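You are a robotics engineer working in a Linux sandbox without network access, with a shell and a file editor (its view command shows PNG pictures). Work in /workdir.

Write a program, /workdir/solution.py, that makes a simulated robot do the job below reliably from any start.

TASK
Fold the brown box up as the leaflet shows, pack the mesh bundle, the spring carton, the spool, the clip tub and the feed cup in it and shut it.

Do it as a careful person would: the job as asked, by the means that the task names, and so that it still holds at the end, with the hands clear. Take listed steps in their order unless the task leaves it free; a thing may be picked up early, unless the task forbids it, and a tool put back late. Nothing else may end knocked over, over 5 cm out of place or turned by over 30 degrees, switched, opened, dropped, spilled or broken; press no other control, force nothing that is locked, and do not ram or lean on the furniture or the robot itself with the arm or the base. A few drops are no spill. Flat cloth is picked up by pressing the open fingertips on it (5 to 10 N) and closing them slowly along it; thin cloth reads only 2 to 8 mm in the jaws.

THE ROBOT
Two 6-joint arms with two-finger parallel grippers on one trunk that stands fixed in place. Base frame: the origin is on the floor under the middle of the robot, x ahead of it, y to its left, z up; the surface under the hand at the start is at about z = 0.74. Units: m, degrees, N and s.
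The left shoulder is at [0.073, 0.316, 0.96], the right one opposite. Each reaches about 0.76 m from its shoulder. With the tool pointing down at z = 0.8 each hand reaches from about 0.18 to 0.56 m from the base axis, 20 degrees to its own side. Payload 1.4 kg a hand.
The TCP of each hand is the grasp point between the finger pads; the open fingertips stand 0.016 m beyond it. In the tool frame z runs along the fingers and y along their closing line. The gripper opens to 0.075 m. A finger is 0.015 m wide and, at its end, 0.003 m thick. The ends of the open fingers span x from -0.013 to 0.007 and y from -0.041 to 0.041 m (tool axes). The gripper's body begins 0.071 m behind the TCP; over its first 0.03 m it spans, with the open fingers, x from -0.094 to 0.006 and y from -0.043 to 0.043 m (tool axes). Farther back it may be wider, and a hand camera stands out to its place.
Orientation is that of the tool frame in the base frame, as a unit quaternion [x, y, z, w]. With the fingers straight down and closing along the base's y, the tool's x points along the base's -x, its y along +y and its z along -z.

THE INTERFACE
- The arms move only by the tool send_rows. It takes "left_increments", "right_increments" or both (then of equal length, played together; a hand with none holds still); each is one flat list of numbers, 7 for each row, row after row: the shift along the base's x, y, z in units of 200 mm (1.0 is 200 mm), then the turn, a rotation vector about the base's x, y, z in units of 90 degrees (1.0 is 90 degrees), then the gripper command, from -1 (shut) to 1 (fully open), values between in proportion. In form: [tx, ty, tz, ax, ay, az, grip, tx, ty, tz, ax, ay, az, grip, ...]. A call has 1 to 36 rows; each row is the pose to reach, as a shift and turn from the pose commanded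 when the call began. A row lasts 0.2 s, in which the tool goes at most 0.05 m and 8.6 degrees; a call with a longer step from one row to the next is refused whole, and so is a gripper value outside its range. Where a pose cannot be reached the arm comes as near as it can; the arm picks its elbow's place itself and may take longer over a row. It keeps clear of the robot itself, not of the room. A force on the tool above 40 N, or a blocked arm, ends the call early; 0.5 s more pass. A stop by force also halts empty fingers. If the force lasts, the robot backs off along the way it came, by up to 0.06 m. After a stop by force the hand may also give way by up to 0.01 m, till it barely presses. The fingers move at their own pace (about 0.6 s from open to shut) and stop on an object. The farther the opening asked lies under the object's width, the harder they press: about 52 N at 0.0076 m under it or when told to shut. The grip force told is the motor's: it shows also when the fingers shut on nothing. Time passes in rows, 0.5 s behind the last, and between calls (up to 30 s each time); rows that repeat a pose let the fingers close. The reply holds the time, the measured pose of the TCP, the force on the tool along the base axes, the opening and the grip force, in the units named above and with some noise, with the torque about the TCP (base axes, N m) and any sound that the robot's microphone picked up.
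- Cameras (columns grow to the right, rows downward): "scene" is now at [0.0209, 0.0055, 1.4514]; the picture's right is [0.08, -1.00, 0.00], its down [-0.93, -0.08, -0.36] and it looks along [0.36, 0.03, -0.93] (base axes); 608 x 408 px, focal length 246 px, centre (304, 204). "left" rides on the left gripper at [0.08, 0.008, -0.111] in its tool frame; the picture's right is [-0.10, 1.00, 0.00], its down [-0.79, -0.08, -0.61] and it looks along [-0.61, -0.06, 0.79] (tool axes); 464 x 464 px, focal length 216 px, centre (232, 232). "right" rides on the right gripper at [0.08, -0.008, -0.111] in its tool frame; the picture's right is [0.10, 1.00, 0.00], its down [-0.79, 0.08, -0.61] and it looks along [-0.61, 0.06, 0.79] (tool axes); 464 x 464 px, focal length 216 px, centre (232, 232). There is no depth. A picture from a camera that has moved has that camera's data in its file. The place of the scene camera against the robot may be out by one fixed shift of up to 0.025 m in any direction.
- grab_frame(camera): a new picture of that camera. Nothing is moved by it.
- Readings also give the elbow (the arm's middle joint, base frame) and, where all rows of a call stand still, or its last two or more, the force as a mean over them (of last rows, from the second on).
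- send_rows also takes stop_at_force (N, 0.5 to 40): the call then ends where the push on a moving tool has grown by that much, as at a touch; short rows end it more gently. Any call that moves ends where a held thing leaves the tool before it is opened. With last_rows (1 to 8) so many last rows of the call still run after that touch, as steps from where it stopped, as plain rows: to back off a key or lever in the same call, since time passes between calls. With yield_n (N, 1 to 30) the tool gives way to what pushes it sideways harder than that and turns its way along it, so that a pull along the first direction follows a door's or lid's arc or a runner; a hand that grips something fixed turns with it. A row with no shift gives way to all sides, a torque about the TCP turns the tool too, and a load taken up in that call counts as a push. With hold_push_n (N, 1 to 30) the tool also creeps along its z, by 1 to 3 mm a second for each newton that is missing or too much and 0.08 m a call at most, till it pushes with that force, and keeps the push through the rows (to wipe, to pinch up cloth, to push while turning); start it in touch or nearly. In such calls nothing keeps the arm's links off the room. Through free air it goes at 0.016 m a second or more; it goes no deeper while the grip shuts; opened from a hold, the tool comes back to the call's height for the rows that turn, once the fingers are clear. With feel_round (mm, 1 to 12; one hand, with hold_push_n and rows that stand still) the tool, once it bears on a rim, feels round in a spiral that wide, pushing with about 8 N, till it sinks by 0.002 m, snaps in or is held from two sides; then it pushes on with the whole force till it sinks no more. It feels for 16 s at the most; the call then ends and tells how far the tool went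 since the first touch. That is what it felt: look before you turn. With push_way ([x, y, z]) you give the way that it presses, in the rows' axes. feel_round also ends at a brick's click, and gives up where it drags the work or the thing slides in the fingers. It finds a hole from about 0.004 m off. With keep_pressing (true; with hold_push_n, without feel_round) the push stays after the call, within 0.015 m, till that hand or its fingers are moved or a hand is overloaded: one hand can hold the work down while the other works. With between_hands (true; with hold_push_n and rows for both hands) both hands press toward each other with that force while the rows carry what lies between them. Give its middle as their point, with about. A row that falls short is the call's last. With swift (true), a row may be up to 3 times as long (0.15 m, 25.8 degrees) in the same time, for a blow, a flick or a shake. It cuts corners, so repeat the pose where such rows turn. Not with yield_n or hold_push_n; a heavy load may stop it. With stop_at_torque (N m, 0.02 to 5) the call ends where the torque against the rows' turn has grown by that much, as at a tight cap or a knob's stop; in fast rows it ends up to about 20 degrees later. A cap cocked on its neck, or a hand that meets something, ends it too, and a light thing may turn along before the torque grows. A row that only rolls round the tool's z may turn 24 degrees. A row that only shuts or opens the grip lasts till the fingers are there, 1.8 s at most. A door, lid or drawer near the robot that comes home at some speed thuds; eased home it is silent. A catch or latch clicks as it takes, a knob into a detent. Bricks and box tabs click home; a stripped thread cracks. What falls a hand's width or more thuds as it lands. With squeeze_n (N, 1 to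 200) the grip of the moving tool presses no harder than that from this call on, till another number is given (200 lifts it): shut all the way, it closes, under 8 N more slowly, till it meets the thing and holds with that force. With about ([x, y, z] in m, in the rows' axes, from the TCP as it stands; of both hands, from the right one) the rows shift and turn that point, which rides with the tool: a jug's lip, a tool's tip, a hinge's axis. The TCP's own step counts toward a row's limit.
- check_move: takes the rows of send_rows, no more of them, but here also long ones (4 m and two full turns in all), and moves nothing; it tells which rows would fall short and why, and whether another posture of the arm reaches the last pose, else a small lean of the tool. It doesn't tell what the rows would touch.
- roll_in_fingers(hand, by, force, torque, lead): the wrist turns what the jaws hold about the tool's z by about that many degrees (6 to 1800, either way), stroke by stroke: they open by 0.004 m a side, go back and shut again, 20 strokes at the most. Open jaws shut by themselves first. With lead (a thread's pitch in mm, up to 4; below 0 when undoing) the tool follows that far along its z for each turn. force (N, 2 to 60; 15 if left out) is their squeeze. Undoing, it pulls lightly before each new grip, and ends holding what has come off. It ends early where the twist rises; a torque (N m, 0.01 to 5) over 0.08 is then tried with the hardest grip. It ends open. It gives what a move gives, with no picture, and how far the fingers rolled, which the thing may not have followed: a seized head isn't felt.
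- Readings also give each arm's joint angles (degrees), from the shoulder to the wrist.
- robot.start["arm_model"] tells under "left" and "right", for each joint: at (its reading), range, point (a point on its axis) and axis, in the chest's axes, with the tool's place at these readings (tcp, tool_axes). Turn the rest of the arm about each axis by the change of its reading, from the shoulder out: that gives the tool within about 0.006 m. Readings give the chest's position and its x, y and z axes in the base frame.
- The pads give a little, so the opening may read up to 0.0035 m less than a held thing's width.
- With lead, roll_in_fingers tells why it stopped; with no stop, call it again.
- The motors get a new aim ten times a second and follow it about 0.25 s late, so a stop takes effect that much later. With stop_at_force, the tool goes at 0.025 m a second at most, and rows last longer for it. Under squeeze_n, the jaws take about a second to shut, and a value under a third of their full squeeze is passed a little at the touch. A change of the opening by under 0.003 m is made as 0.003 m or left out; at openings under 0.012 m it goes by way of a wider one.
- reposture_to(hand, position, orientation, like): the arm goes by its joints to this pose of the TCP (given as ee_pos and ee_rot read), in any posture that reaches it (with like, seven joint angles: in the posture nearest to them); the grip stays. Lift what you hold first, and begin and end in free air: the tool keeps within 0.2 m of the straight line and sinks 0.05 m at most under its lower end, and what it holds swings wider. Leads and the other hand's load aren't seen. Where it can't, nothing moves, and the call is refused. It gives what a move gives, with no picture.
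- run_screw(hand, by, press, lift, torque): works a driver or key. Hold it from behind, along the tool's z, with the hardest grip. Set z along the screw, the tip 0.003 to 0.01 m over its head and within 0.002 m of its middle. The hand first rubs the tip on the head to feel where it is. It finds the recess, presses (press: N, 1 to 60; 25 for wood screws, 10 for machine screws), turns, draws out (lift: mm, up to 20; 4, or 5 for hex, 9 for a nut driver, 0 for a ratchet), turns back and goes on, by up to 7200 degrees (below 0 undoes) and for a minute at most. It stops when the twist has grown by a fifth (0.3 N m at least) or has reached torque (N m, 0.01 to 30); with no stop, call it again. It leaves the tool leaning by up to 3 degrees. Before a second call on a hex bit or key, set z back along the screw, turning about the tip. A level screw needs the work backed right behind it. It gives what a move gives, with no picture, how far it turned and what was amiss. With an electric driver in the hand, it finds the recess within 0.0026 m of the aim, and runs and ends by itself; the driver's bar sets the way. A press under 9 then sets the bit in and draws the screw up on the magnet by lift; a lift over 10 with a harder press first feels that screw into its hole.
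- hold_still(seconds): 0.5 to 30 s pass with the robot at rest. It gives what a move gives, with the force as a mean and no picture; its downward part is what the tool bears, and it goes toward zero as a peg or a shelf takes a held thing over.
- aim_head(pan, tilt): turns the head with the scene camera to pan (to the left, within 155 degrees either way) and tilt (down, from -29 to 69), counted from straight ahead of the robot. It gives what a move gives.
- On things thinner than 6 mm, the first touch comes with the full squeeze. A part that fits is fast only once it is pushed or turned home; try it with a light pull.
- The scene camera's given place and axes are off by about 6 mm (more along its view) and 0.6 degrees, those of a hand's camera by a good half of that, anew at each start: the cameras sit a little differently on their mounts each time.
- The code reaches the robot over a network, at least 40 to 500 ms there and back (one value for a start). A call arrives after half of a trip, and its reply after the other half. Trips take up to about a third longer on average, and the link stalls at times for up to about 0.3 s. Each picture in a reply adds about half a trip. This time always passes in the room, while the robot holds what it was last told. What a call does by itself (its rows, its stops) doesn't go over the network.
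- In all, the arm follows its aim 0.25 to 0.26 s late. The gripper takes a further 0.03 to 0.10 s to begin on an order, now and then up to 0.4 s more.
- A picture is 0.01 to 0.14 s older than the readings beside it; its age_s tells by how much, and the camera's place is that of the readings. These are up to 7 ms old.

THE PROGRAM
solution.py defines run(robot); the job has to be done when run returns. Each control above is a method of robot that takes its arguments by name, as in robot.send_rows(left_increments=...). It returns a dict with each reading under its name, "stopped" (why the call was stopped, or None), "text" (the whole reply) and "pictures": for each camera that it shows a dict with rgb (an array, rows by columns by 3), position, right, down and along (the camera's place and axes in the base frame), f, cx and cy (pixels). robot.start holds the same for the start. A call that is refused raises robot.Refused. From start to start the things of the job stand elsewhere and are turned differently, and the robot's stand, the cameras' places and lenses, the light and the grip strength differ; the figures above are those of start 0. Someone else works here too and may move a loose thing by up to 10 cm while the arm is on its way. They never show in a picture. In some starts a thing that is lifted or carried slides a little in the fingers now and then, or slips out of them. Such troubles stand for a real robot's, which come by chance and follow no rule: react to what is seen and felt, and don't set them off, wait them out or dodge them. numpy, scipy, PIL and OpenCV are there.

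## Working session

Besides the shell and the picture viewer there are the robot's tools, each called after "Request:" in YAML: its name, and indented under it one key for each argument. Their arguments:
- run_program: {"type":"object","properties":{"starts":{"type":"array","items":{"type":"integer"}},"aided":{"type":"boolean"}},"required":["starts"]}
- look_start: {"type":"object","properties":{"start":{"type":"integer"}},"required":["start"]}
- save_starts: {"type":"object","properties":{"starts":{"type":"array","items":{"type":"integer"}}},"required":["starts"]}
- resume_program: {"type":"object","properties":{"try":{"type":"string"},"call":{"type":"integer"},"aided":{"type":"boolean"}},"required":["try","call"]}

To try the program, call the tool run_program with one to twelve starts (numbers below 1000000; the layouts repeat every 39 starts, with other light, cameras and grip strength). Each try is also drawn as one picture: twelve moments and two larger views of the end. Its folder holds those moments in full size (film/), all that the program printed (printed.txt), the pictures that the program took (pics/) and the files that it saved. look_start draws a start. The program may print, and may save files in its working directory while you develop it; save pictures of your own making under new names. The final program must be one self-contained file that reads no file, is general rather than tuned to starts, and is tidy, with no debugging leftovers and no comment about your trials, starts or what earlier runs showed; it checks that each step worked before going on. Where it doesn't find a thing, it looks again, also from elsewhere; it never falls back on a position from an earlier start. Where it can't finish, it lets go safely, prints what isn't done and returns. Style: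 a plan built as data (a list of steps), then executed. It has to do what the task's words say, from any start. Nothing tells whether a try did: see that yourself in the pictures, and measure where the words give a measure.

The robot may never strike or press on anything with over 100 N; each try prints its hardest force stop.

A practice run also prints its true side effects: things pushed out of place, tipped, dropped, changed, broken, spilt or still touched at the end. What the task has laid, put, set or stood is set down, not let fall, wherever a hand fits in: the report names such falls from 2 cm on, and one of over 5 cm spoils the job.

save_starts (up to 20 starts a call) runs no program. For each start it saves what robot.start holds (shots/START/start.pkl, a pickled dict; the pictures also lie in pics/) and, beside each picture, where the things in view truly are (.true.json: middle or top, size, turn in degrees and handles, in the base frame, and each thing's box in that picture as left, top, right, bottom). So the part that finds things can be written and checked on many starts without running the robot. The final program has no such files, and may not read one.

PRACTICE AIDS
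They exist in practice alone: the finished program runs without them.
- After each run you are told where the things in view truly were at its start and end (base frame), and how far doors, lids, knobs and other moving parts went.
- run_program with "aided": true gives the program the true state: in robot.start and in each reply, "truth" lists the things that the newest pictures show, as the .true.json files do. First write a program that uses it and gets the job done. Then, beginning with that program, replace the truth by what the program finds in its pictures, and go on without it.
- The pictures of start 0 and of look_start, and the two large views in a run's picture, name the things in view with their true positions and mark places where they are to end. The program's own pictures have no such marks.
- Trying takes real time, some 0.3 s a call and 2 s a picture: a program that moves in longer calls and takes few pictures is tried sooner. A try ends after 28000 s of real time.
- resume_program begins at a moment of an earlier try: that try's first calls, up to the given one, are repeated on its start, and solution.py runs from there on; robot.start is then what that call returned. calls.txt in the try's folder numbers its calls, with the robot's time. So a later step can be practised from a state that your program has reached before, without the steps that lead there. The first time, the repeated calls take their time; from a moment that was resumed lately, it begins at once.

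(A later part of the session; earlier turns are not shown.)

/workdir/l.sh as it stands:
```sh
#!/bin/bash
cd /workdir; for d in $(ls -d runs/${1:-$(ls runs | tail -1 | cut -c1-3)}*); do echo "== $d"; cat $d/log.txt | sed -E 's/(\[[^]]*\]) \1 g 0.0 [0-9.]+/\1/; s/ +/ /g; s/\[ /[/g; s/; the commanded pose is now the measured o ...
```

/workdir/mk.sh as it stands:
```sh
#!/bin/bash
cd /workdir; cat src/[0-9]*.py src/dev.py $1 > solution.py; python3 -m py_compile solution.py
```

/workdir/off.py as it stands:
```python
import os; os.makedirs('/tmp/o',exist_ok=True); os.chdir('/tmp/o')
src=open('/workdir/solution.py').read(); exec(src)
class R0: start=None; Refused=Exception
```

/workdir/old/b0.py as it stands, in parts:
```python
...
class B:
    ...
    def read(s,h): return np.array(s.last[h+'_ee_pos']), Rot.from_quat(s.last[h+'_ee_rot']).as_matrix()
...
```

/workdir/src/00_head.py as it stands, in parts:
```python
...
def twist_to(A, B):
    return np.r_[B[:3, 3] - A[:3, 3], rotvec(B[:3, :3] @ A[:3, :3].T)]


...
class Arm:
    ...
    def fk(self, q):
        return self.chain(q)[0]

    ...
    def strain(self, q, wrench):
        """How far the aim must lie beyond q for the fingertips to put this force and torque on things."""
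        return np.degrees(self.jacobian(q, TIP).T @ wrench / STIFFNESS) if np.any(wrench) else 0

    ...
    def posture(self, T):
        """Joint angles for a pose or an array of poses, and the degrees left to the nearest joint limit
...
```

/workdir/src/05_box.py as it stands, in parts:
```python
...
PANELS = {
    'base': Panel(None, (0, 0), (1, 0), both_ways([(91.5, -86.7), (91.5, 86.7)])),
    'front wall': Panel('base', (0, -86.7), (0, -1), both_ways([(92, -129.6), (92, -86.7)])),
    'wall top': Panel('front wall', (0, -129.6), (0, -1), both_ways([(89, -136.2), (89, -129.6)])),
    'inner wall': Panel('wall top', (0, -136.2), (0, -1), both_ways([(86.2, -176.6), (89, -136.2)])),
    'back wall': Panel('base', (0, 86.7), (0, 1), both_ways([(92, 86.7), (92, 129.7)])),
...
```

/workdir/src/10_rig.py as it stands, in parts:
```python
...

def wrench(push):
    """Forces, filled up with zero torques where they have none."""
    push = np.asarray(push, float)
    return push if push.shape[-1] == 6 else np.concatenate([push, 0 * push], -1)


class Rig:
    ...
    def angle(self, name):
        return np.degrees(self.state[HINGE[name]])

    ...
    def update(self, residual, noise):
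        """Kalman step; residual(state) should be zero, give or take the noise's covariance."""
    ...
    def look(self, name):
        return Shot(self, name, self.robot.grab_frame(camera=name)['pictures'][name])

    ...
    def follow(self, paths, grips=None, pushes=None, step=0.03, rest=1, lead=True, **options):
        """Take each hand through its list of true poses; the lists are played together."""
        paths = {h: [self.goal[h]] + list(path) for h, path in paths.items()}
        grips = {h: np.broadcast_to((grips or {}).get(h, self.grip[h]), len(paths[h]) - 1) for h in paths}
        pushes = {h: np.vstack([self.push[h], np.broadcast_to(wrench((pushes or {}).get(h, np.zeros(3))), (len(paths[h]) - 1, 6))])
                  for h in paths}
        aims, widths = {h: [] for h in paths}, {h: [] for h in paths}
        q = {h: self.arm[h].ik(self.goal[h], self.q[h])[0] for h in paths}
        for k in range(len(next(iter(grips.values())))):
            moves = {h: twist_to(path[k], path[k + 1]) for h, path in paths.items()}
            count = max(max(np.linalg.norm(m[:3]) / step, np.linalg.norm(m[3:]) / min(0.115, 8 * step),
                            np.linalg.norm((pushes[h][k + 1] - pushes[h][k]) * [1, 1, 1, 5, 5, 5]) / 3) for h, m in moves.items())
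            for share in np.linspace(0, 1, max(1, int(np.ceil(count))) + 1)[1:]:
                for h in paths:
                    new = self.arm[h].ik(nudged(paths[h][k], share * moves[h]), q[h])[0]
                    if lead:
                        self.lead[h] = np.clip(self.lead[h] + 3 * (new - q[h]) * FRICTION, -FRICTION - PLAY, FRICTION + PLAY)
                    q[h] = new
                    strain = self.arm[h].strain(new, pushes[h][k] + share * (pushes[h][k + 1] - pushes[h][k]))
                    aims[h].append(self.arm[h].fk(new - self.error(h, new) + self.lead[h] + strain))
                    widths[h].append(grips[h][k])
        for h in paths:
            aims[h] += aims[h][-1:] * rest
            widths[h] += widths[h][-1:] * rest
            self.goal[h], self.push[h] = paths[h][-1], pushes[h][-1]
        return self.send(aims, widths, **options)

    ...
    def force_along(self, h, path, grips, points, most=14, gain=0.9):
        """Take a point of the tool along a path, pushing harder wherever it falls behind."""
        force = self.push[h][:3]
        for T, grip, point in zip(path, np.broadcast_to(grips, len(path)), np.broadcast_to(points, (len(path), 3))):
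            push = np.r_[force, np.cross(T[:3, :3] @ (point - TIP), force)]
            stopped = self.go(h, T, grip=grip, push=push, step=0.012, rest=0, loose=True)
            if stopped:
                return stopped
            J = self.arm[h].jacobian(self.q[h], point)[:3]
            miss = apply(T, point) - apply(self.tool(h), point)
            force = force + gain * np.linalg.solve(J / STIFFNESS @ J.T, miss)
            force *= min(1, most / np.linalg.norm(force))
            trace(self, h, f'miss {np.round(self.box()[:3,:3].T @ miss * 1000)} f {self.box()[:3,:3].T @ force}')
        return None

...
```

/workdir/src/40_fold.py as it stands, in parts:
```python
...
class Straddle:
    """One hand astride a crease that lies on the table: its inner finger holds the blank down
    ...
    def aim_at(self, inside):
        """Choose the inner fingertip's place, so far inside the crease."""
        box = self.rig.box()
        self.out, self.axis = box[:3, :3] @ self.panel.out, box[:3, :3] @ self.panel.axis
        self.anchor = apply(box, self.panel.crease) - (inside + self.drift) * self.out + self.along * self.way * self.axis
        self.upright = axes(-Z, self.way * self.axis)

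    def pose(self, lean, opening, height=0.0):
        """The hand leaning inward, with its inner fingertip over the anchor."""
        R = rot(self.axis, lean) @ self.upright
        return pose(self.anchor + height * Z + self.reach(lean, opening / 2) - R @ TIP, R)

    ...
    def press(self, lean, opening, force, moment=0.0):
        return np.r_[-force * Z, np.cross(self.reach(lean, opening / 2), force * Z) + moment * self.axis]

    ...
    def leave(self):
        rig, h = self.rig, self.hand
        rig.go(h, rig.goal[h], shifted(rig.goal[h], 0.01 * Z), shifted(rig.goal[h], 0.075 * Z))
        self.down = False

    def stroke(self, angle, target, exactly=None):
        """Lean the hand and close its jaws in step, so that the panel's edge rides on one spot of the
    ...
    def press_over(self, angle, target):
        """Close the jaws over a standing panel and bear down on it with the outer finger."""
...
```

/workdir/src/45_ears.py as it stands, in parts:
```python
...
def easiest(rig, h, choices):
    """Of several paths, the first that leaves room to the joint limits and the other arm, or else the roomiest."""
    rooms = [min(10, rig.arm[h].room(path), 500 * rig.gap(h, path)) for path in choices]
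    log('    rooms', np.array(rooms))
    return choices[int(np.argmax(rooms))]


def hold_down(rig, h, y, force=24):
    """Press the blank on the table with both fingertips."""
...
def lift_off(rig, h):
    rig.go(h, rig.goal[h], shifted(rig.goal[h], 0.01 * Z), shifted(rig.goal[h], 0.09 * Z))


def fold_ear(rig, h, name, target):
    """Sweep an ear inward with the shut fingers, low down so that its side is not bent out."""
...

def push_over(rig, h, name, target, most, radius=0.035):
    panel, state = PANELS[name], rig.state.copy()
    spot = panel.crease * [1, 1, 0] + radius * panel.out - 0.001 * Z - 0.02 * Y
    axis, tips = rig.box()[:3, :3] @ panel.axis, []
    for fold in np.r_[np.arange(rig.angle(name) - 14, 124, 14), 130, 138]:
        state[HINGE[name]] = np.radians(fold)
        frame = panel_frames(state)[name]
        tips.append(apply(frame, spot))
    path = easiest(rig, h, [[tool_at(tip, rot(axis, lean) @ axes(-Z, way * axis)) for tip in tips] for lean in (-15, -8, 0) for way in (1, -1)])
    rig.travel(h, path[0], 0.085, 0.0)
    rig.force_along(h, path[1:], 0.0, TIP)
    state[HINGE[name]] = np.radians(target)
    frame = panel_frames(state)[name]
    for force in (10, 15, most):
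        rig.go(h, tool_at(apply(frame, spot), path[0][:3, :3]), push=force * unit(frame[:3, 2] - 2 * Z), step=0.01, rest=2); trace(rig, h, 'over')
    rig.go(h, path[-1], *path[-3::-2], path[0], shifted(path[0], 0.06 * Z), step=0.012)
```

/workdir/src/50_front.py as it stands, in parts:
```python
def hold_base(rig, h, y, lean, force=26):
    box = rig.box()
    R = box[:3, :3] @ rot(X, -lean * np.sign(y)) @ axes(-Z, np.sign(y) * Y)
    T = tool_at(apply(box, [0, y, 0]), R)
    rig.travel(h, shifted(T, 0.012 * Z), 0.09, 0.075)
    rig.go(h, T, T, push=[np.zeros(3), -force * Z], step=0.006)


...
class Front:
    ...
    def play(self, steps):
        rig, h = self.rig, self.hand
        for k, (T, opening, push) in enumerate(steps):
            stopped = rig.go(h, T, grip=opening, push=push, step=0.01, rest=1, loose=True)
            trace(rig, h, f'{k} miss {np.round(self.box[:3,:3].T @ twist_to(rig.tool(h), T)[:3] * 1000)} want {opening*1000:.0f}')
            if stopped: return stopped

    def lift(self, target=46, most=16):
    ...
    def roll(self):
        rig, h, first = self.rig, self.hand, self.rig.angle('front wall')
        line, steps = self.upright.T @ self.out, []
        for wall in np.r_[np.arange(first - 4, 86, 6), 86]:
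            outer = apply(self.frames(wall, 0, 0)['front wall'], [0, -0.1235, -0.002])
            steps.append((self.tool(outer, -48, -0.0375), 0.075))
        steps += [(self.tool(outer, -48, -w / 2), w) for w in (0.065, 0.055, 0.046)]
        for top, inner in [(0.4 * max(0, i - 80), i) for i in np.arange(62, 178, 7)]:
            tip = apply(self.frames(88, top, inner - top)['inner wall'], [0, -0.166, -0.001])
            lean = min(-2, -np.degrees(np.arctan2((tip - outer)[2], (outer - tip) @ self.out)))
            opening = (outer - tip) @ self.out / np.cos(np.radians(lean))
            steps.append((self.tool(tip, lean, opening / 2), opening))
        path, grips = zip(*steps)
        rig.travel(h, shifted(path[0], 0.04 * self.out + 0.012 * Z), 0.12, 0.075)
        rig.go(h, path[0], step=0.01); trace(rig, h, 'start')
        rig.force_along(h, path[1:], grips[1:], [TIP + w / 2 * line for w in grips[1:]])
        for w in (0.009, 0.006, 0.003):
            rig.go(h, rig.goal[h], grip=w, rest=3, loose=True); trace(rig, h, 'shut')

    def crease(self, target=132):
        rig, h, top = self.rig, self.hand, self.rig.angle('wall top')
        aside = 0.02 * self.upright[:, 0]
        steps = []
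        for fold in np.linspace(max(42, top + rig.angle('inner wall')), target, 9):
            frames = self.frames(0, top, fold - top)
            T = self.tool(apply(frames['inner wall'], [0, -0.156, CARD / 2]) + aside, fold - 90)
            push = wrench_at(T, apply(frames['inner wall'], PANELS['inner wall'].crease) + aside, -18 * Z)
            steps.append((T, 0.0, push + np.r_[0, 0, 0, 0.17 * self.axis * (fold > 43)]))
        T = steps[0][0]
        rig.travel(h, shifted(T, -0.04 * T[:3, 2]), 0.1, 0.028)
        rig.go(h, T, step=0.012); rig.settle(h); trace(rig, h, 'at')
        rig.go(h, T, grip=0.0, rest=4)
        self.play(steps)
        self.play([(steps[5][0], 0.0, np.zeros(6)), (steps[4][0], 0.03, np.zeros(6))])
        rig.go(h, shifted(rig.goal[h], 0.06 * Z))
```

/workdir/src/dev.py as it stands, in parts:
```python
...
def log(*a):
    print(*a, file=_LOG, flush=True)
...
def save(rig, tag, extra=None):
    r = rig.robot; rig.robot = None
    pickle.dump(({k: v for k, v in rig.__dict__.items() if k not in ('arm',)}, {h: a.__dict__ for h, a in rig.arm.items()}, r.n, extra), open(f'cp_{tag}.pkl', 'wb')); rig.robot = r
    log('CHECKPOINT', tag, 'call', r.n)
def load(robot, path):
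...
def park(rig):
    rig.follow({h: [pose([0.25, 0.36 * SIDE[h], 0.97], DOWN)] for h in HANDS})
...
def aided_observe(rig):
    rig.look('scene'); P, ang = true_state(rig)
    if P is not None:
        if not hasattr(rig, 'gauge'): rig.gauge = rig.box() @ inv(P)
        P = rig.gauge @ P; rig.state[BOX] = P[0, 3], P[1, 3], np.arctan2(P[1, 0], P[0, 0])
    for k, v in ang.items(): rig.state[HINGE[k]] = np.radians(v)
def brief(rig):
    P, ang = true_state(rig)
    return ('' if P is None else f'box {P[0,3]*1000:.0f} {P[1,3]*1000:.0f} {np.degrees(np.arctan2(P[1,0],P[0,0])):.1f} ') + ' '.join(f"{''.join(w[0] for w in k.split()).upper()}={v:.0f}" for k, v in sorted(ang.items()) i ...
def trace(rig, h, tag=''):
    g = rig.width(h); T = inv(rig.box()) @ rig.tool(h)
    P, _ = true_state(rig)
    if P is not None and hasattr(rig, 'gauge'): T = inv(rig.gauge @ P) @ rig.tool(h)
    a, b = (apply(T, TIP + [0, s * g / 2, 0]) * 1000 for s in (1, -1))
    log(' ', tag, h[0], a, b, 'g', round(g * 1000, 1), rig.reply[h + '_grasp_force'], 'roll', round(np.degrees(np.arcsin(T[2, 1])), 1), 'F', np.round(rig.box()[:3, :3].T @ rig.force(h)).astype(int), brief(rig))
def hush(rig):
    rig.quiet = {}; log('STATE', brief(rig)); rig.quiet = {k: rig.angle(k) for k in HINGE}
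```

```bash
cd /workdir; cat > /tmp/t.py <<'EOF'
exec(open('/workdir/off.py').read()); rig=load(R0,'041*/cp_leftside.pkl')
for name in ('left side','right side'):
  g=Straddle(rig,name,0.0432); g.aim_at(0.052); arm=rig.arm[g.hand]
  for lean,P,m in ((0,20,0),(0,30,0),(10,30,.1),(32,27.4,.1),(34,27.1,-.19),(29,27.7,-.35),(39,26.5,-.27),(35,27,-.35),(36,25,-.27),(36,27,-.35),(41,26.3,.1),(51,25,.1),(66,23,-.25)):
    T=g.pose(lean,0.035); q=arm.posture(T)[0]; st=arm.strain(q,g.press(lean,0.035,P,m)); A=arm.fk(q+st); t=twist_to(T,A)
    print(name,lean,P,round(np.linalg.norm(t[:3])*1000),round(np.degrees(np.linalg.norm(t[3:])),1),st)
EOF
python3 /tmp/t.py; grep -h "blocked" runs/0*/log.txt | cut -c1-100 | sort | uniq -c | sort -rn | head -20
```

```text
left side 0 20 58 5.6 [ 0.   5.6  2.6 -4.2 -3.8 -0. ]
left side 0 30 86 8.3 [ 0.   8.4  3.9 -6.3 -5.7 -0. ]
left side 10 30 101 14.7 [ 0.   8.4  4.3 -0.2 -7.7  1.4]
left side 32 27.4 139 25.5 [  0.    7.5   4.4  11.4 -11.4   3.8]
left side 34 27.1 148 28.0 [  0.    7.6   4.5  13.6 -12.4   4. ]
left side 29 27.7 146 27.4 [  0.    7.9   4.7  12.2 -12.3   3.5]
left side 39 26.5 154 29.7 [  0.    7.4   4.4  15.7 -13.    4.4]
left side 35 27 154 29.3 [  0.    7.6   4.6  14.7 -13.    4.1]
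left side 36 25 143 27.1 [  0.    7.    4.2  13.7 -12.    3.9]
left side 36 27 155 29.7 [  0.    7.6   4.6  15.1 -13.1   4.2]
left side 41 26.3 146 27.7 [  0.    7.1   4.2  14.7 -12.1   4.6]
left side 51 25 145 28.5 [  0.    6.7   3.6  17.3 -11.9   5.1]
left side 66 23 137 29.0 [  0.    6.2   2.8  20.8 -10.1   5.5]
right side 0 20 47 7.8 [ 0.   4.6  2.4 -1.4 -5.5  0. ]
right side 0 30 69 11.6 [ 0.   6.9  3.6 -2.1 -8.2  0. ]
right side 10 30 59 6.2 [ 0.   7.   3.2 -7.7 -5.6 -1.4]
right side 32 27.4 90 13.1 [  0.    6.4   1.9 -19.8  -0.6  -3.8]
right side 34 27.1 99 15.9 [  0.    6.1   1.6 -22.2   0.4  -4. ]
right side 29 27.7 89 13.9 [  0.    6.2   1.8 -20.6   0.   -3.5]
right side 39 26.5 112 19.3 [  0.    6.    1.3 -24.8   1.1  -4.4]
right side 35 27 104 17.5 [  0.    6.    1.4 -23.5   0.8  -4.1]
right side 36 25 99 16.5 [  0.    5.6   1.3 -22.    0.8  -3.9]
right side 36 27 107 18.2 [  0.    6.    1.4 -24.    1.   -4.2]
right side 41 26.3 111 18.0 [  0.    6.1   1.4 -23.7   0.5  -4.6]
right side 51 25 130 22.3 [  0.    5.8   1.1 -27.1   1.2  -5.1]
right side 66 23 128 29.6 [  0.    4.4   0.1 -31.7   1.5  -5.5]
      1    ! 229 send_rows ['stopped in row 5 (left hand): the arm was blocked (hand on something outside); 
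      1    ! 227 send_rows ['stopped in row 15 (right hand): the arm was blocked (hand on something outside)
      1    ! 224 send_rows ['the right forearm leant on something, up to 16 N', 'stopped in row 15 (right ha
      1    ! 218 send_rows ['stopped in row 8 (left hand): the arm was blocked (hand on something outside); 
      1    ! 210 send_rows ['stopped in row 13 (right hand): the arm was blocked (hand on something outside)
```

```bash
cd /workdir; cat > /tmp/ed.py <<'EOF'
s=open('/workdir/src/10_rig.py').read()
s=s.replace('''                    aims[h].append(''','''                    if np.any(strain):
                        strain *= min(1, SLACK / np.linalg.norm(twist_to(self.arm[h].fk(new), self.arm[h].fk(new + strain))[:3] + 1e-9))
                    aims[h].append(''')
s=s.replace('''

def wrench(push)''','''SLACK = 0.138                                               # farther from its aim than this, an arm counts as blocked


def wrench(push)''')
s=s.replace('''            trace(self, h, f'miss''','''            if TRACE: trace(self, h, f'miss''')
open('/workdir/src/10_rig.py','w').write(s)
s=open('/workdir/src/dev.py').read()
s=s.replace("_LOG = ","TRACE = False\n_LOG = ")
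open('/workdir/src/dev.py','w').write(s)
s=open('/workdir/src/45_ears.py').read()
s=s.replace("    log('    rooms', np.array(rooms))\n","    if max(rooms) < 10: log('    rooms', np.array(rooms))\n")
s=s[:s.index('def push_over')].rstrip()+'\n'
open('/workdir/src/45_ears.py','w').write(s)
EOF
python3 /tmp/ed.py
cat > e.py <<'EOF'
def over(rig, n, target):
    g = Straddle(rig, n, PANELS[n].length)
    g.press_over(rig.angle(n), target); g.leave(); aided_observe(rig); log(brief(rig))
def run(robot):
    global CHUNK
    rig = load(robot,'041*/cp_leftside.pkl'); rig.robot.seen['left side'] = 70; aided_observe(rig); hush(rig)
    CHUNK = 8
    for n in ('left side', 'right side'): over(rig, n, 153)
    park(rig); aided_observe(rig)
    hold_down(rig, 'right', 0.19); aided_observe(rig)
    save(rig, 'over'); hush(rig)
    for n in ('left front ear', 'right front ear'):
        fold_ear(rig, 'left', n, 160); aided_observe(rig); log(brief(rig))
    lift_off(rig, 'right'); park(rig); aided_observe(rig)
    save(rig, 'ears'); hush(rig); rig.quiet.update({'wall top':0,'inner wall':-2})
    g = Straddle(rig, 'inner wall', 0.0404, 0.022)
    for _ in range(2):
        g.stroke(rig.angle('inner wall') + rig.angle('wall top'), 90, 0.001); aided_observe(rig); log('rest', brief(rig))
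    g.leave(); aided_observe(rig); save(rig, 'broken')
    f = Front(rig); f.crease(); aided_observe(rig); log(brief(rig)); park(rig)
    for n in ('left side', 'right side'): over(rig, n, 98)
    park(rig); aided_observe(rig); save(rig, 'creased'); hush(rig)
EOF
./mk.sh e.py
```

```text
(no output)
```

Request:
resume_program:
  try: "041_start25"
  call: 207
  aided: true

```text
start 25: the program ran to its end; ended at 616 s after 142 calls; force stops 0; side effects: none; picture: runs/070_start25/film.png
truly, at the start (base frame, m): brown box middle [0.378, 0.141, 0.741], turned -178.0 degrees; mesh bundle middle [0.301, 0.398, 0.75], turned -98.0 degrees; brown box inside top [0.379, 0.139, 0.743], turned -178.0 degrees; spring carton middle [0.365, -0.343, 0.753], turned -99.0 degrees; spool middle [0.402, 0.428, 0.752], turned 62.0 degrees; clip tub middle [0.54, 0.387, 0.754], turned -44.0 degrees; feed cup middle [0.518, -0.258, 0.755], turned 28.0 degrees; brown box wall top middle [0.375, 0.274, 0.741], turned to -0.0 degrees (shut 90.0, open 0.0); brown box inner wall middle [0.374, 0.299, 0.741], turned to 0.0 degrees (shut 90.0, open 0.0); brown box front wall middle [0.376, 0.249, 0.741], turned to -0.0 degrees (shut 90.0, open 0.0); brown box right front ear middle [0.263, 0.248, 0.741], turned to -0.0 degrees (shut 90.0, open 0.0); brown box right side middle [0.265, 0.138, 0.741], turned to 0.0 degrees (shut 90.0, open 0.0); brown box left front ear middle [0.488, 0.254, 0.741], turned to -0.0 degrees (shut 90.0, open 0.0); brown box left side middle [0.492, 0.144, 0.741], turned to 0.0 degrees (shut 90.0, open 0.0); brown box lid flap middle [0.387, -0.169, 0.741], turned to 0.0 degrees (shut 90.0, open 0.0); brown box back wall middle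 [0.381, 0.033, 0.741], turned to -0.0 degrees (shut 90.0, open 0.0)
truly, at the end (base frame, m): brown box middle [0.414, 0.074, 0.742], turned -171.0 degrees; mesh bundle middle [0.301, 0.398, 0.75], turned -98.0 degrees; brown box inside top [0.414, 0.072, 0.743], turned -171.0 degrees; spring carton middle [0.365, -0.343, 0.753], turned -99.0 degrees; spool middle [0.402, 0.428, 0.752], turned 62.0 degrees; clip tub middle [0.54, 0.387, 0.754], turned -44.0 degrees; feed cup middle [0.518, -0.258, 0.755], turned 28.0 degrees; brown box inner wall middle [0.389, 0.229, 0.748], turned to 17.5 degrees (shut 90.0, open 0.0); brown box right front ear middle [0.332, 0.149, 0.767], turned to 81.6 degrees (shut 90.0, open 0.0); brown box right lid wing middle [0.357, -0.152, 0.757], turned to 74.7 degrees (shut 90.0, open 0.0); brown box wall top middle [0.393, 0.205, 0.742], turned to -1.1 degrees (shut 90.0, open 0.0); brown box lid flap middle [0.46, -0.215, 0.759], turned to 89.3 degrees (shut 90.0, open 0.0); brown box front wall middle [0.397, 0.181, 0.742], turned to 0.1 degrees (shut 90.0, open 0.0); brown box left front ear middle [0.469, 0.172, 0.768], turned to 80.3 degrees (shut 90.0, open 0.0); brown box lid middle [0.447, -0.135, 0.742], turned to -0.1 degrees (shut 90.0, open 0.0); brown box right side middle [0.319, 0.059, 0.763], turned to 80.0 degrees (shut 90.0, open 0.0)
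truly, parts that move: brown box wall top turns from 90 (shut) to 0 (open) degrees: -0 at the start, -4.3 to 7.4 on the way, -1.1 at the end; brown box inner wall turns from 90 (shut) to 0 (open) degrees: 0 at the start, 0 to 51 on the way, 17.5 at the end; brown box front wall turns from 90 (shut) to 0 (open) degrees: -0 at the start, -2.6 to 0.6 on the way, 0.1 at the end; brown box right front ear turns from 90 (shut) to 0 (open) degrees: -0 at the start, -23 to 156.6 on the way, 81.6 at the end; brown box right side turns from 90 (shut) to 0 (open) degrees: 0 at the start, 0 to 144.6 on the way, 80 at the end; brown box left front ear turns from 90 (shut) to 0 (open) degrees: -0 at the start, -4.1 to 154.6 on the way, 80.3 at the end; brown box left side turns from 90 (shut) to 0 (open) degrees: 0 at the start, 0 to 124.1 on the way, 78.2 at the end; brown box lid flap turns from 90 (shut) to 0 (open) degrees: 0 at the start, 0 to 89.7 on the way, 89.3 at the end
```

```bash
cd /workdir; ./l.sh
```

```text
== runs/070_start25
STATE box 399 141 -179.9 LS=70 LF=90 RLW=75 RS=73
 [37. 42. 1. 2.] l [-68.1 0.2 23.2] [-34.9 0.4 -0.8] g 41.0 0.0 roll 35.9 F [-2 0 20] box 402 141 -179.8 LS=124
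 ! 218 send_rows ['stopped in row 9 (left hand): the arm was blocked (hand on something outside)'] 
 [31. 26. 2. -35.] l [-84.1 3.8 24.4] [-64.7 3.9 10.3] g 24.0 0.8 roll 35.9 F [-2 1 1] box 393 141 -179.1 LBE=-4 LFE=-4 LS=114
box 379 139 -178.3 LBE=-4 LFE=-4 LS=78
 [34. 45. 1. 2.] l [35. 3.6 0.9] [69.9 3. 24.5] g 42.2 0.0 roll -34.0 F [3 -1 21] box 377 139 -178.3 LBE=-4 LFE=-4 LS=78 RS=129
 [28. 29. 2. -35.] l [42.9 2.6 0.6] [67. 2.6 14.4] g 27.8 4.3 roll -29.8 F [-3 1 23] box 377 139 -178.3 LBE=-4 LFE=-4 LS=78 RBE=-23 RFE=-23 RS=145
box 378 139 -178.2 LBE=-4 LFE=-4 LS=78 RBE=-5 RFE=-5 RS=80
CHECKPOINT over call 241
STATE box 378 139 -178.1 LBE=-4 LFE=-4 LS=78 LF=90 RBE=-5 RFE=-5 RLW=75 RS=80
box 378 139 -178.2 LFE=81 LS=67
box 378 139 -178.2 LFE=81 LS=67 RFE=82 RS=72
CHECKPOINT ears call 274
STATE box 378 139 -178.3 LBE=-4 LFE=81 LS=67 LF=90 RBE=-5 RFE=82 RLW=75 RS=72
 slid l [23.1 -177.8 -0.6] [23.2 -136.8 1.3] g 41.0 5.5 roll -2.7 F [0 1 9] box 378 139 -178.3 IW=1
 close l [23.1 -178.1 -1.1] [23.1 -139.2 0.8] g 39.0 13.1 roll -2.8 F [-1 1 23] box 378 139 -178.3 IW=1
 plan 1 40.0 41 37.8 33.1
 [10. 39. 6. 15.] l [22.6 -175.5 8.3] [22.5 -139.5 1.9] g 36.5 16.2 roll 10.1 F [1 -2 25] box 378 139 -178.3 IW=13
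 [22. 38. 5. 15.] l [22.1 -171.5 16.1] [22. -137.7 2.2] g 36.5 15.9 roll 22.3 F [2 -2 27] box 378 139 -178.2 IW=24 WT=2
 [35. 38. 5. 15.] l [24.9 -168.6 19.6] [24.9 -142.9 1.5] g 31.4 0.1 roll 35.1 F [5 -1 23] box 393 133 -175.2 IW=4 LFE=91 LS=79 WT=-4
 [40. 38. 5. 15.] l [26.1 -165.8 21.2] [24.9 -141.6 1.9] g 31.0 0.1 roll 38.6 F [11 -3 25] box 395 132 -174.3 IW=5 LFE=92 LS=79 WT=-3
rest box 401 130 -172.8 IW=4 LS=78 WT=-4
 slid l [14.9 -175.8 -0.4] [15.2 -134.9 1.4] g 41.0 4.1 roll -2.5 F [-1 1 9] box 398 131 -172.1 IW=12 LS=78
 close l [15.3 -176.5 -1.2] [15.6 -137.6 0.6] g 39.0 11.9 roll -2.6 F [1 0 22] box 398 131 -172.1 IW=12 LS=78
 plan 1 40.0 41 37.8 33.4
 [10. 39. 5. 15.] l [14.7 -174.8 8.2] [14.8 -138. 1.3] g 37.4 21.7 roll 10.6 F [1 -2 26] box 398 131 -172.1 IW=25 LS=78
 [22. 38. 5. 15.] l [14.7 -170.1 16. ] [14.6 -135.6 1.6] g 37.4 21.3 roll 22.7 F [2 -2 25] box 398 131 -172.1 IW=36 LS=78
 [35. 38. 5. 15.] l [14.2 -163.4 24.4] [14. -136.3 5. ] g 33.3 6.8 roll 35.5 F [7 -4 25] box 398 130 -171.9 IW=45 LFE=84 LS=80 WT=7
 [40. 38. 4. 15.] l [14.7 -161.5 26.8] [14.6 -136.4 5.4] g 33.0 4.3 roll 40.4 F [7 -3 24] box 402 129 -170.7 IW=51 LFE=87 LS=85 WT=7
rest box 405 128 -170.0 IW=19 LS=78
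CHECKPOINT broken call 306
 at l [21.6 -177.3 4. ] [21.5 -159. 24.6] g 27.5 0.1 roll -48.2 F [-1 -3 2] box 410 110 -169.9 FW=-2 IW=9 LS=78 WT=-4
 0 miss [2. 5. 15.] want 0 l [18.4 -179. -1.9] [18.4 -176.7 0.4] g 3.2 54.1 roll -45.3 F [-2 0 15] box 409 107 -170.1 FW=-3 IW=10 LS=78 WT=-4
 ! 312 send_rows ['stopped in row 3 (left hand): the held thing left the tool'] 
 1 miss [1. 10. 19.] want 0 l [19.2 -199.6 -2.1] roll -31.7 F [-1 1 11] box 409 87 -171.0 IW=17 LS=78
 2 miss [1. 13. 20.] want 0 l [19.2 -198.7 -1.3] roll -20.3 F [-3 1 10] box 409 87 -171.0 IW=17 LS=78
 3 miss [1. 15. 21.] want 0 l [19.1 -197.4 -1. ] roll -8.8 F [2 0 5] box 409 87 -171.0 IW=17 LS=78
 4 miss [1. 16. 22.] want 0 l [19.1 -195.4 -0.5] roll 2.6 F [2 -3 8] box 409 87 -171.0 IW=17 LS=78
 5 miss [1. 19. 21.] want 0 l [18.8 -193.8 -0.2] roll 13.2 F [2 -4 7] box 409 87 -171.0 IW=17 LS=78
 6 miss [1. 21. 21.] want 0 l [18.6 -191.8 -0.4] roll 24.2 F [2 -7 7] box 409 87 -171.0 IW=17 LS=78
 7 miss [1. 22. 20.] want 0 l [18.6 -188.9 -1. ] roll 35.0 F [1 -9 9] box 409 87 -171.0 IW=17 LS=78
 8 miss [1. 22. 19.] want 0 l [18.8 -190.6 -1.7] roll 45.7 F [3 -10 12] box 410 83 -171.0 IW=16 LS=78 WT=-2
 0 miss [-0. 5. 5.] want 0 l [20.2 -189.9 16.2] roll 9.9 F [-4 1 -1] box 411 76 -170.8 IW=18 LS=78
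 1 miss [-0. 4. 5.] want 30 l [20.6 -211.4 16. ] [20.5 -181.3 16.7] g 30.1 0.1 roll -1.2 F [-1 2 0] box 411 74 -171.0 IW=18 LS=78
box 411 74 -171.0 IW=18 LS=78
 [12. 63. 1. 10.] l [-97.1 2.1 13.6] [-35.8 2.3 0.5] g 62.7 0.1 roll 12.1 F [-3 2 20] box 414 74 -170.8 IW=18 LS=87
box 414 74 -170.8 IW=18 LS=78
 [16. 63. 1. 10.] l [36.2 3.7 1.3] [97.8 3.3 17.8] g 63.7 5.6 roll -15.1 F [6 -2 20] box 414 74 -171.1 IW=18 LS=78 RS=92
box 414 74 -171.1 IW=18 LS=78 RS=80
CHECKPOINT creased call 349
STATE box 414 74 -171.0 IW=18 LBE=-4 LFE=80 LS=78 LF=89 RBE=-5 RFE=82 RLW=75 RS=80
18:12
```

```bash
cd /workdir; cat > /tmp/ed.py <<'EOF'
s=open('/workdir/src/10_rig.py').read()
s=s.replace('''                        strain *= min(1, SLACK / np.linalg.norm(twist_to(self.arm[h].fk(new), self.arm[h].fk(new + strain))[:3] + 1e-9))
''','''                        lag = twist_to(self.arm[h].fk(new), self.arm[h].fk(new + strain)).reshape(2, 3)
                        strain /= max(1, *np.linalg.norm(lag, axis=1) / SLACK)
''')
s=s.replace("SLACK = 0.138                                               #","SLACK = np.array([0.138, 0.4])                              #")
open('/workdir/src/10_rig.py','w').write(s)
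s=open('/workdir/src/50_front.py').read()
s=s.replace("aside = 0.02 *","aside = 0.027 *")
s=s.replace('''            trace(rig, h, f'{k} miss''','''            if TRACE or k == len(steps) - 1: trace(rig, h, f'{k} miss''')
open('/workdir/src/50_front.py','w').write(s)
EOF
python3 /tmp/ed.py
cat > e.py <<'EOF'
def over(rig, n, target):
    g = Straddle(rig, n, PANELS[n].length)
    g.press_over(rig.angle(n), target); g.leave(); aided_observe(rig); log(brief(rig))
def run(robot):
    global CHUNK
    rig = load(robot,'041*/cp_leftside.pkl'); rig.robot.seen['left side'] = 70; aided_observe(rig); hush(rig)
    CHUNK = 14
    g = Straddle(rig, 'inner wall', 0.0404, 0.022)
    for _ in range(2):
        g.stroke(rig.angle('inner wall') + rig.angle('wall top'), 90, 0.001); aided_observe(rig); log('rest', brief(rig))
    g.leave(); aided_observe(rig); save(rig, 'broken'); hush(rig)
    for n in ('left side', 'right side'): over(rig, n, 153)
    park(rig); aided_observe(rig)
    hold_down(rig, 'right', 0.19); aided_observe(rig)
    for n in ('left front ear', 'right front ear'):
        fold_ear(rig, 'left', n, 160); aided_observe(rig); log(brief(rig))
    lift_off(rig, 'right'); park(rig); aided_observe(rig)
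    save(rig, 'ears'); hush(rig)
    f = Front(rig); f.crease(); aided_observe(rig); log(brief(rig)); park(rig)
    for n in ('left side', 'right side'): over(rig, n, 98)
    park(rig); aided_observe(rig); save(rig, 'creased'); hush(rig)
EOF
./mk.sh e.py
```

```text
(no output)
```

Request:
resume_program:
  try: "041_start25"
  call: 207
  aided: true

```text
start 25: the program ran to its end; ended at 609 s after 134 calls; force stops 0; side effects: none; picture: runs/071_start25/film.png
truly, at the start (base frame, m): brown box middle [0.378, 0.141, 0.741], turned -178.0 degrees; mesh bundle middle [0.301, 0.398, 0.75], turned -98.0 degrees; brown box inside top [0.379, 0.139, 0.743], turned -178.0 degrees; spring carton middle [0.365, -0.343, 0.753], turned -99.0 degrees; spool middle [0.402, 0.428, 0.752], turned 62.0 degrees; clip tub middle [0.54, 0.387, 0.754], turned -44.0 degrees; feed cup middle [0.518, -0.258, 0.755], turned 28.0 degrees; brown box wall top middle [0.375, 0.274, 0.741], turned to -0.0 degrees (shut 90.0, open 0.0); brown box inner wall middle [0.374, 0.299, 0.741], turned to 0.0 degrees (shut 90.0, open 0.0); brown box front wall middle [0.376, 0.249, 0.741], turned to -0.0 degrees (shut 90.0, open 0.0); brown box right front ear middle [0.263, 0.248, 0.741], turned to -0.0 degrees (shut 90.0, open 0.0); brown box right side middle [0.265, 0.138, 0.741], turned to 0.0 degrees (shut 90.0, open 0.0); brown box left front ear middle [0.488, 0.254, 0.741], turned to -0.0 degrees (shut 90.0, open 0.0); brown box left side middle [0.492, 0.144, 0.741], turned to 0.0 degrees (shut 90.0, open 0.0); brown box lid flap middle [0.387, -0.169, 0.741], turned to 0.0 degrees (shut 90.0, open 0.0); brown box back wall middle [0.381, 0.033, 0.741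], turned to -0.0 degrees (shut 90.0, open 0.0)
truly, at the end (base frame, m): brown box middle [0.396, 0.137, 0.741], turned -180.0 degrees; mesh bundle middle [0.301, 0.398, 0.75], turned -98.0 degrees; brown box inside top [0.396, 0.135, 0.743], turned -180.0 degrees; spring carton middle [0.365, -0.343, 0.753], turned -99.0 degrees; spool middle [0.402, 0.428, 0.752], turned 62.0 degrees; clip tub middle [0.54, 0.387, 0.754], turned -44.0 degrees; feed cup middle [0.518, -0.258, 0.755], turned 28.0 degrees; brown box right front ear middle [0.327, 0.224, 0.766], turned to 81.6 degrees (shut 90.0, open 0.0); brown box inner wall middle [0.395, 0.281, 0.761], turned to 66.7 degrees (shut 90.0, open 0.0); brown box wall top middle [0.395, 0.27, 0.742], turned to 0.7 degrees (shut 90.0, open 0.0); brown box front wall middle [0.395, 0.245, 0.741], turned to -0.0 degrees (shut 90.0, open 0.0); brown box right side middle [0.301, 0.136, 0.763], turned to 82.6 degrees (shut 90.0, open 0.0); brown box lid flap middle [0.397, -0.156, 0.759], turned to 89.4 degrees (shut 90.0, open 0.0); brown box left front ear middle [0.464, 0.225, 0.767], turned to 80.8 degrees (shut 90.0, open 0.0); brown box right lid wing middle [0.306, -0.078, 0.757], turned to 74.7 degrees (shut 90.0, open 0.0); brown box lid middle [0.397, -0.074, 0.742], turned to -0.2 degrees (shut 90.0, open 0.0)
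truly, parts that move: brown box wall top turns from 90 (shut) to 0 (open) degrees: -0 at the start, -1.3 to 4.7 on the way, 0.7 at the end; brown box inner wall turns from 90 (shut) to 0 (open) degrees: 0 at the start, 0 to 130.2 on the way, 66.7 at the end; brown box front wall turns from 90 (shut) to 0 (open) degrees: -0 at the start, -0.7 to 0.3 on the way, -0 at the end; brown box right front ear turns from 90 (shut) to 0 (open) degrees: -0 at the start, -29.5 to 156.5 on the way, 81.6 at the end; brown box right side turns from 90 (shut) to 0 (open) degrees: 0 at the start, 0 to 147.2 on the way, 82.6 at the end; brown box left front ear turns from 90 (shut) to 0 (open) degrees: -0 at the start, -18.4 to 157.1 on the way, 80.8 at the end; brown box left side turns from 90 (shut) to 0 (open) degrees: 0 at the start, 0 to 142.8 on the way, 79.7 at the end; brown box lid flap turns from 90 (shut) to 0 (open) degrees: 0 at the start, 0 to 89.7 on the way, 89.4 at the end
```

```bash
cd /workdir; ./l.sh
```

```text
== runs/071_start25
STATE box 399 141 -179.9 LS=70 LF=90 RLW=75 RS=73
 slid l [23. -176.5 -0.6] [23.1 -135.2 1.5] g 41.3 3.8 roll -2.8 F [0 -1 8] box 399 141 -179.8 
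 close l [22.8 -176.9 -1.1] [22.9 -136.4 0.8] g 40.6 11.0 roll -2.7 F [-2 1 21] box 399 141 -179.8 
 plan 3 40.0 42 39.0 35.2
 [19. 40. 5. 15.] l [22.8 -172.4 14.4] [22.6 -138. 2. ] g 36.5 10.3 roll 19.8 F [1 -2 26] box 399 140 -179.8 IW=22 WT=2
 [40. 39. 4. 15.] l [22.5 -162.9 25.5] [22.2 -134.9 2.1] g 36.5 10.2 roll 39.9 F [3 -2 22] box 399 140 -179.8 IW=42 WT=2
rest box 399 141 -179.8 IW=13
 slid l [18.5 -176.5 -0.5] [18.4 -136. 1.2] g 40.6 5.2 roll -2.4 F [0 0 7] box 399 142 -179.8 IW=14
 close l [18.5 -176.2 -0.7] [18.3 -137.2 0.6] g 39.0 12.9 roll -2.0 F [0 0 22] box 399 142 -179.8 IW=15
 plan 2 40.0 53 37.5 33.2
 [19. 38. 5. 15.] l [18.1 -170.1 14.7] [17.6 -137.3 2.9] g 34.9 9.6 roll 19.7 F [2 0 24] box 399 142 -179.8 IW=38
 [40. 38. 4. 15.] l [17.8 -161.2 25.1] [17.2 -134.5 2.6] g 34.9 9.9 roll 40.0 F [3 -1 23] box 399 142 -179.8 IW=58
rest box 399 142 -179.8 IW=26
CHECKPOINT broken call 238
STATE box 399 142 -179.8 IW=26 LS=69 LF=90 RLW=75 RS=73
 [35. 31. 2. -35.] l [-62.9 -0.2 16.1] [-40.3 -0. 0.4] g 27.5 3.5 roll 34.7 F [-1 0 17] box 400 142 -179.9 LBE=-14 LFE=-14 LS=141
 [31. 26. 2. -35.] l [-62.8 0.5 13.8] [-41.1 0.6 0.3] g 25.6 5.5 roll 31.8 F [1 -1 19] box 400 142 -179.9 LBE=-18 LFE=-18 LS=143
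box 400 142 -180.0 LBE=-2 LFE=-2 LS=80
 [29. 32. 2. -35.] l [38.9 5.2 0.3] [65.7 4.7 16. ] g 31.0 3.3 roll -30.4 F [-2 2 24] box 398 142 -179.6 LBE=-2 LFE=-2 LS=80 RBE=-23 RFE=-23 RS=145
 [27. 30. 2. -35.] l [40.3 3.7 0.4] [65.4 3.5 14.4] g 28.8 4.9 roll -29.0 F [-2 1 25] box 398 142 -179.6 LBE=-2 LFE=-2 LS=80 RBE=-30 RFE=-30 RS=147
box 398 142 -179.8 LBE=-2 LFE=-2 LS=80 RBE=-8 RFE=-8 RS=82
box 398 142 -179.8 LBE=-2 LFE=81 RBE=-8 RFE=-8 RS=82
box 398 142 -179.8 LBE=-2 LFE=81 RBE=-8 RFE=82 RS=75
CHECKPOINT ears call 300
STATE box 398 142 -179.8 IW=26 LBE=-2 LFE=81 LS=70 LF=90 RBE=-8 RFE=82 RLW=75 RS=75
 at l [25.1 -161.6 3.9] [25.2 -142.7 24.8] g 28.2 0.0 roll -48.0 F [-4 -3 -2] box 398 140 -179.6 
 8 miss [2. -9. -0.] want 0 l [23.4 -119.7 16.6] [23.4 -118.1 15.2] g 2.2 54.1 roll 40.0 F [1 0 19] box 397 137 -179.8 IW=130
 1 miss [-1. 0. 0.] want 30 l [27. -156.4 20. ] [26.9 -126.4 21.5] g 30.1 0.0 roll -2.9 F [-3 1 -1] box 397 137 -179.9 IW=67
box 397 137 -179.9 IW=67
 [22. 60. 1. 10.] l [-93.7 0.3 22.5] [-37.6 0.8 0.6] g 60.2 5.8 roll 21.3 F [-5 0 18] box 399 137 -180.0 IW=67 LS=92
box 399 137 -180.0 IW=67 LS=80
 [18. 60. 1. 10.] l [37.2 1.7 1.9] [97. 1.6 20.7] g 62.7 15.3 roll -17.4 F [9 0 21] box 396 137 -179.8 IW=67 LS=80 RS=92
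box 396 137 -179.8 IW=67 LS=80 RS=83
CHECKPOINT creased call 341
STATE box 396 137 -179.8 IW=67 LBE=-3 LFE=81 LS=80 LF=89 RBE=-8 RFE=82 RLW=75 RS=83
18:15
```

```bash
cd /workdir; cat > /tmp/ed.py <<'EOF'
s=open('/workdir/src/50_front.py').read()
s=s.replace('''[0, -0.1235, -0.002])''','''[0, np.interp(wall, [30, 80], [-0.1235, -0.116]), -0.002])''')
s=s.replace("for w in (0.065, 0.055, 0.046)]","for w in (0.068, 0.061, 0.054)]")
s=s.replace("np.arange(62, 178, 7)","np.arange(62, 178, 8)").replace("0.4 * max(0, i - 80)","1.8 * max(0, i - 135)")
open('/workdir/src/50_front.py','w').write(s)
EOF
python3 /tmp/ed.py
cat > e.py <<'EOF'
def run(robot):
    global TRACE
    rig = load(robot,'071*/cp_creased.pkl'); aided_observe(rig); hush(rig)
    hold_base(rig, 'right', 0.04, 33); aided_observe(rig)
    f = Front(rig); f.lift(); aided_observe(rig); log(brief(rig)); save(rig, 'lifted'); TRACE = True
    f = Front(rig); f.roll(); save(rig, 'over'); rig.look('right'); rig.look('left')
EOF
./mk.sh e.py
```

```text
(no output)
```

Request:
resume_program:
  try: "071_start25"
  call: 341
  aided: true

```text
start 25: the program ran to its end; ended at 678 s after 57 calls; force stops 0; side effects: spares is still touched; spares roll is still touched; spares inner is still touched; picture: runs/072_start25/film.png
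truly, at the start (base frame, m): brown box middle [0.378, 0.141, 0.741], turned -178.0 degrees; mesh bundle middle [0.301, 0.398, 0.75], turned -98.0 degrees; brown box inside top [0.379, 0.139, 0.743], turned -178.0 degrees; spring carton middle [0.365, -0.343, 0.753], turned -99.0 degrees; spool middle [0.402, 0.428, 0.752], turned 62.0 degrees; clip tub middle [0.54, 0.387, 0.754], turned -44.0 degrees; feed cup middle [0.518, -0.258, 0.755], turned 28.0 degrees; brown box wall top middle [0.375, 0.274, 0.741], turned to -0.0 degrees (shut 90.0, open 0.0); brown box inner wall middle [0.374, 0.299, 0.741], turned to 0.0 degrees (shut 90.0, open 0.0); brown box front wall middle [0.376, 0.249, 0.741], turned to -0.0 degrees (shut 90.0, open 0.0); brown box right front ear middle [0.263, 0.248, 0.741], turned to -0.0 degrees (shut 90.0, open 0.0); brown box right side middle [0.265, 0.138, 0.741], turned to 0.0 degrees (shut 90.0, open 0.0); brown box left front ear middle [0.488, 0.254, 0.741], turned to -0.0 degrees (shut 90.0, open 0.0); brown box left side middle [0.492, 0.144, 0.741], turned to 0.0 degrees (shut 90.0, open 0.0); brown box lid flap middle [0.387, -0.169, 0.741], turned to 0.0 degrees (shut 90.0, open 0.0); brown box back wall middle [0.381, 0.033, 0.741], turned to -0.0 degrees (shut 90.0, open 0.0)
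truly, at the end (base frame, m): brown box middle [0.396, 0.137, 0.741], turned -180.0 degrees; mesh bundle middle [0.301, 0.398, 0.75], turned -98.0 degrees; brown box inside top [0.396, 0.135, 0.743], turned -180.0 degrees; spool middle [0.402, 0.428, 0.752], turned 62.0 degrees; clip tub middle [0.54, 0.387, 0.754], turned -44.0 degrees; brown box inner wall middle [0.396, 0.214, 0.784], turned to 119.1 degrees (shut 90.0, open 0.0); brown box wall top middle [0.396, 0.233, 0.787], turned to 0.9 degrees (shut 90.0, open 0.0); brown box front wall middle [0.396, 0.228, 0.763], turned to 77.9 degrees (shut 90.0, open 0.0); brown box back wall middle [0.397, 0.029, 0.741], turned to 0.2 degrees (shut 90.0, open 0.0); brown box left front ear middle [0.46, 0.218, 0.763], turned to 95.4 degrees (shut 90.0, open 0.0); brown box right front ear middle [0.33, 0.22, 0.764], turned to 88.2 degrees (shut 90.0, open 0.0); brown box right side middle [0.304, 0.136, 0.763], turned to 87.4 degrees (shut 90.0, open 0.0); brown box left side middle [0.488, 0.137, 0.763], turned to 89.8 degrees (shut 90.0, open 0.0); brown box right back ear middle [0.301, 0.029, 0.763], turned to -8.5 degrees (shut 90.0, open 0.0); brown box left back ear middle [0.49, 0.03, 0.763], turned to -2.6 degrees (shut 90.0, open 0.0); brown box lid middle [0.398, -0.074, 0.742], turned to -0.2 degrees (shut 90.0, open 0.0)
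truly, parts that move: brown box wall top turns from 90 (shut) to 0 (open) degrees: -0 at the start, -7.6 to 4.7 on the way, 0.9 at the end; brown box inner wall turns from 90 (shut) to 0 (open) degrees: 0 at the start, 0 to 130.2 on the way, 119.1 at the end; brown box front wall turns from 90 (shut) to 0 (open) degrees: -0 at the start, -0.7 to 86.3 on the way, 77.9 at the end; brown box right front ear turns from 90 (shut) to 0 (open) degrees: -0 at the start, -29.5 to 156.5 on the way, 88.2 at the end; brown box right side turns from 90 (shut) to 0 (open) degrees: 0 at the start, 0 to 147.2 on the way, 87.4 at the end; brown box left front ear turns from 90 (shut) to 0 (open) degrees: -0 at the start, -18.4 to 157.1 on the way, 95.4 at the end; brown box left side turns from 90 (shut) to 0 (open) degrees: 0 at the start, 0 to 142.8 on the way, 89.8 at the end; brown box lid flap turns from 90 (shut) to 0 (open) degrees: 0 at the start, 0 to 89.7 on the way, 89.4 at the end
```

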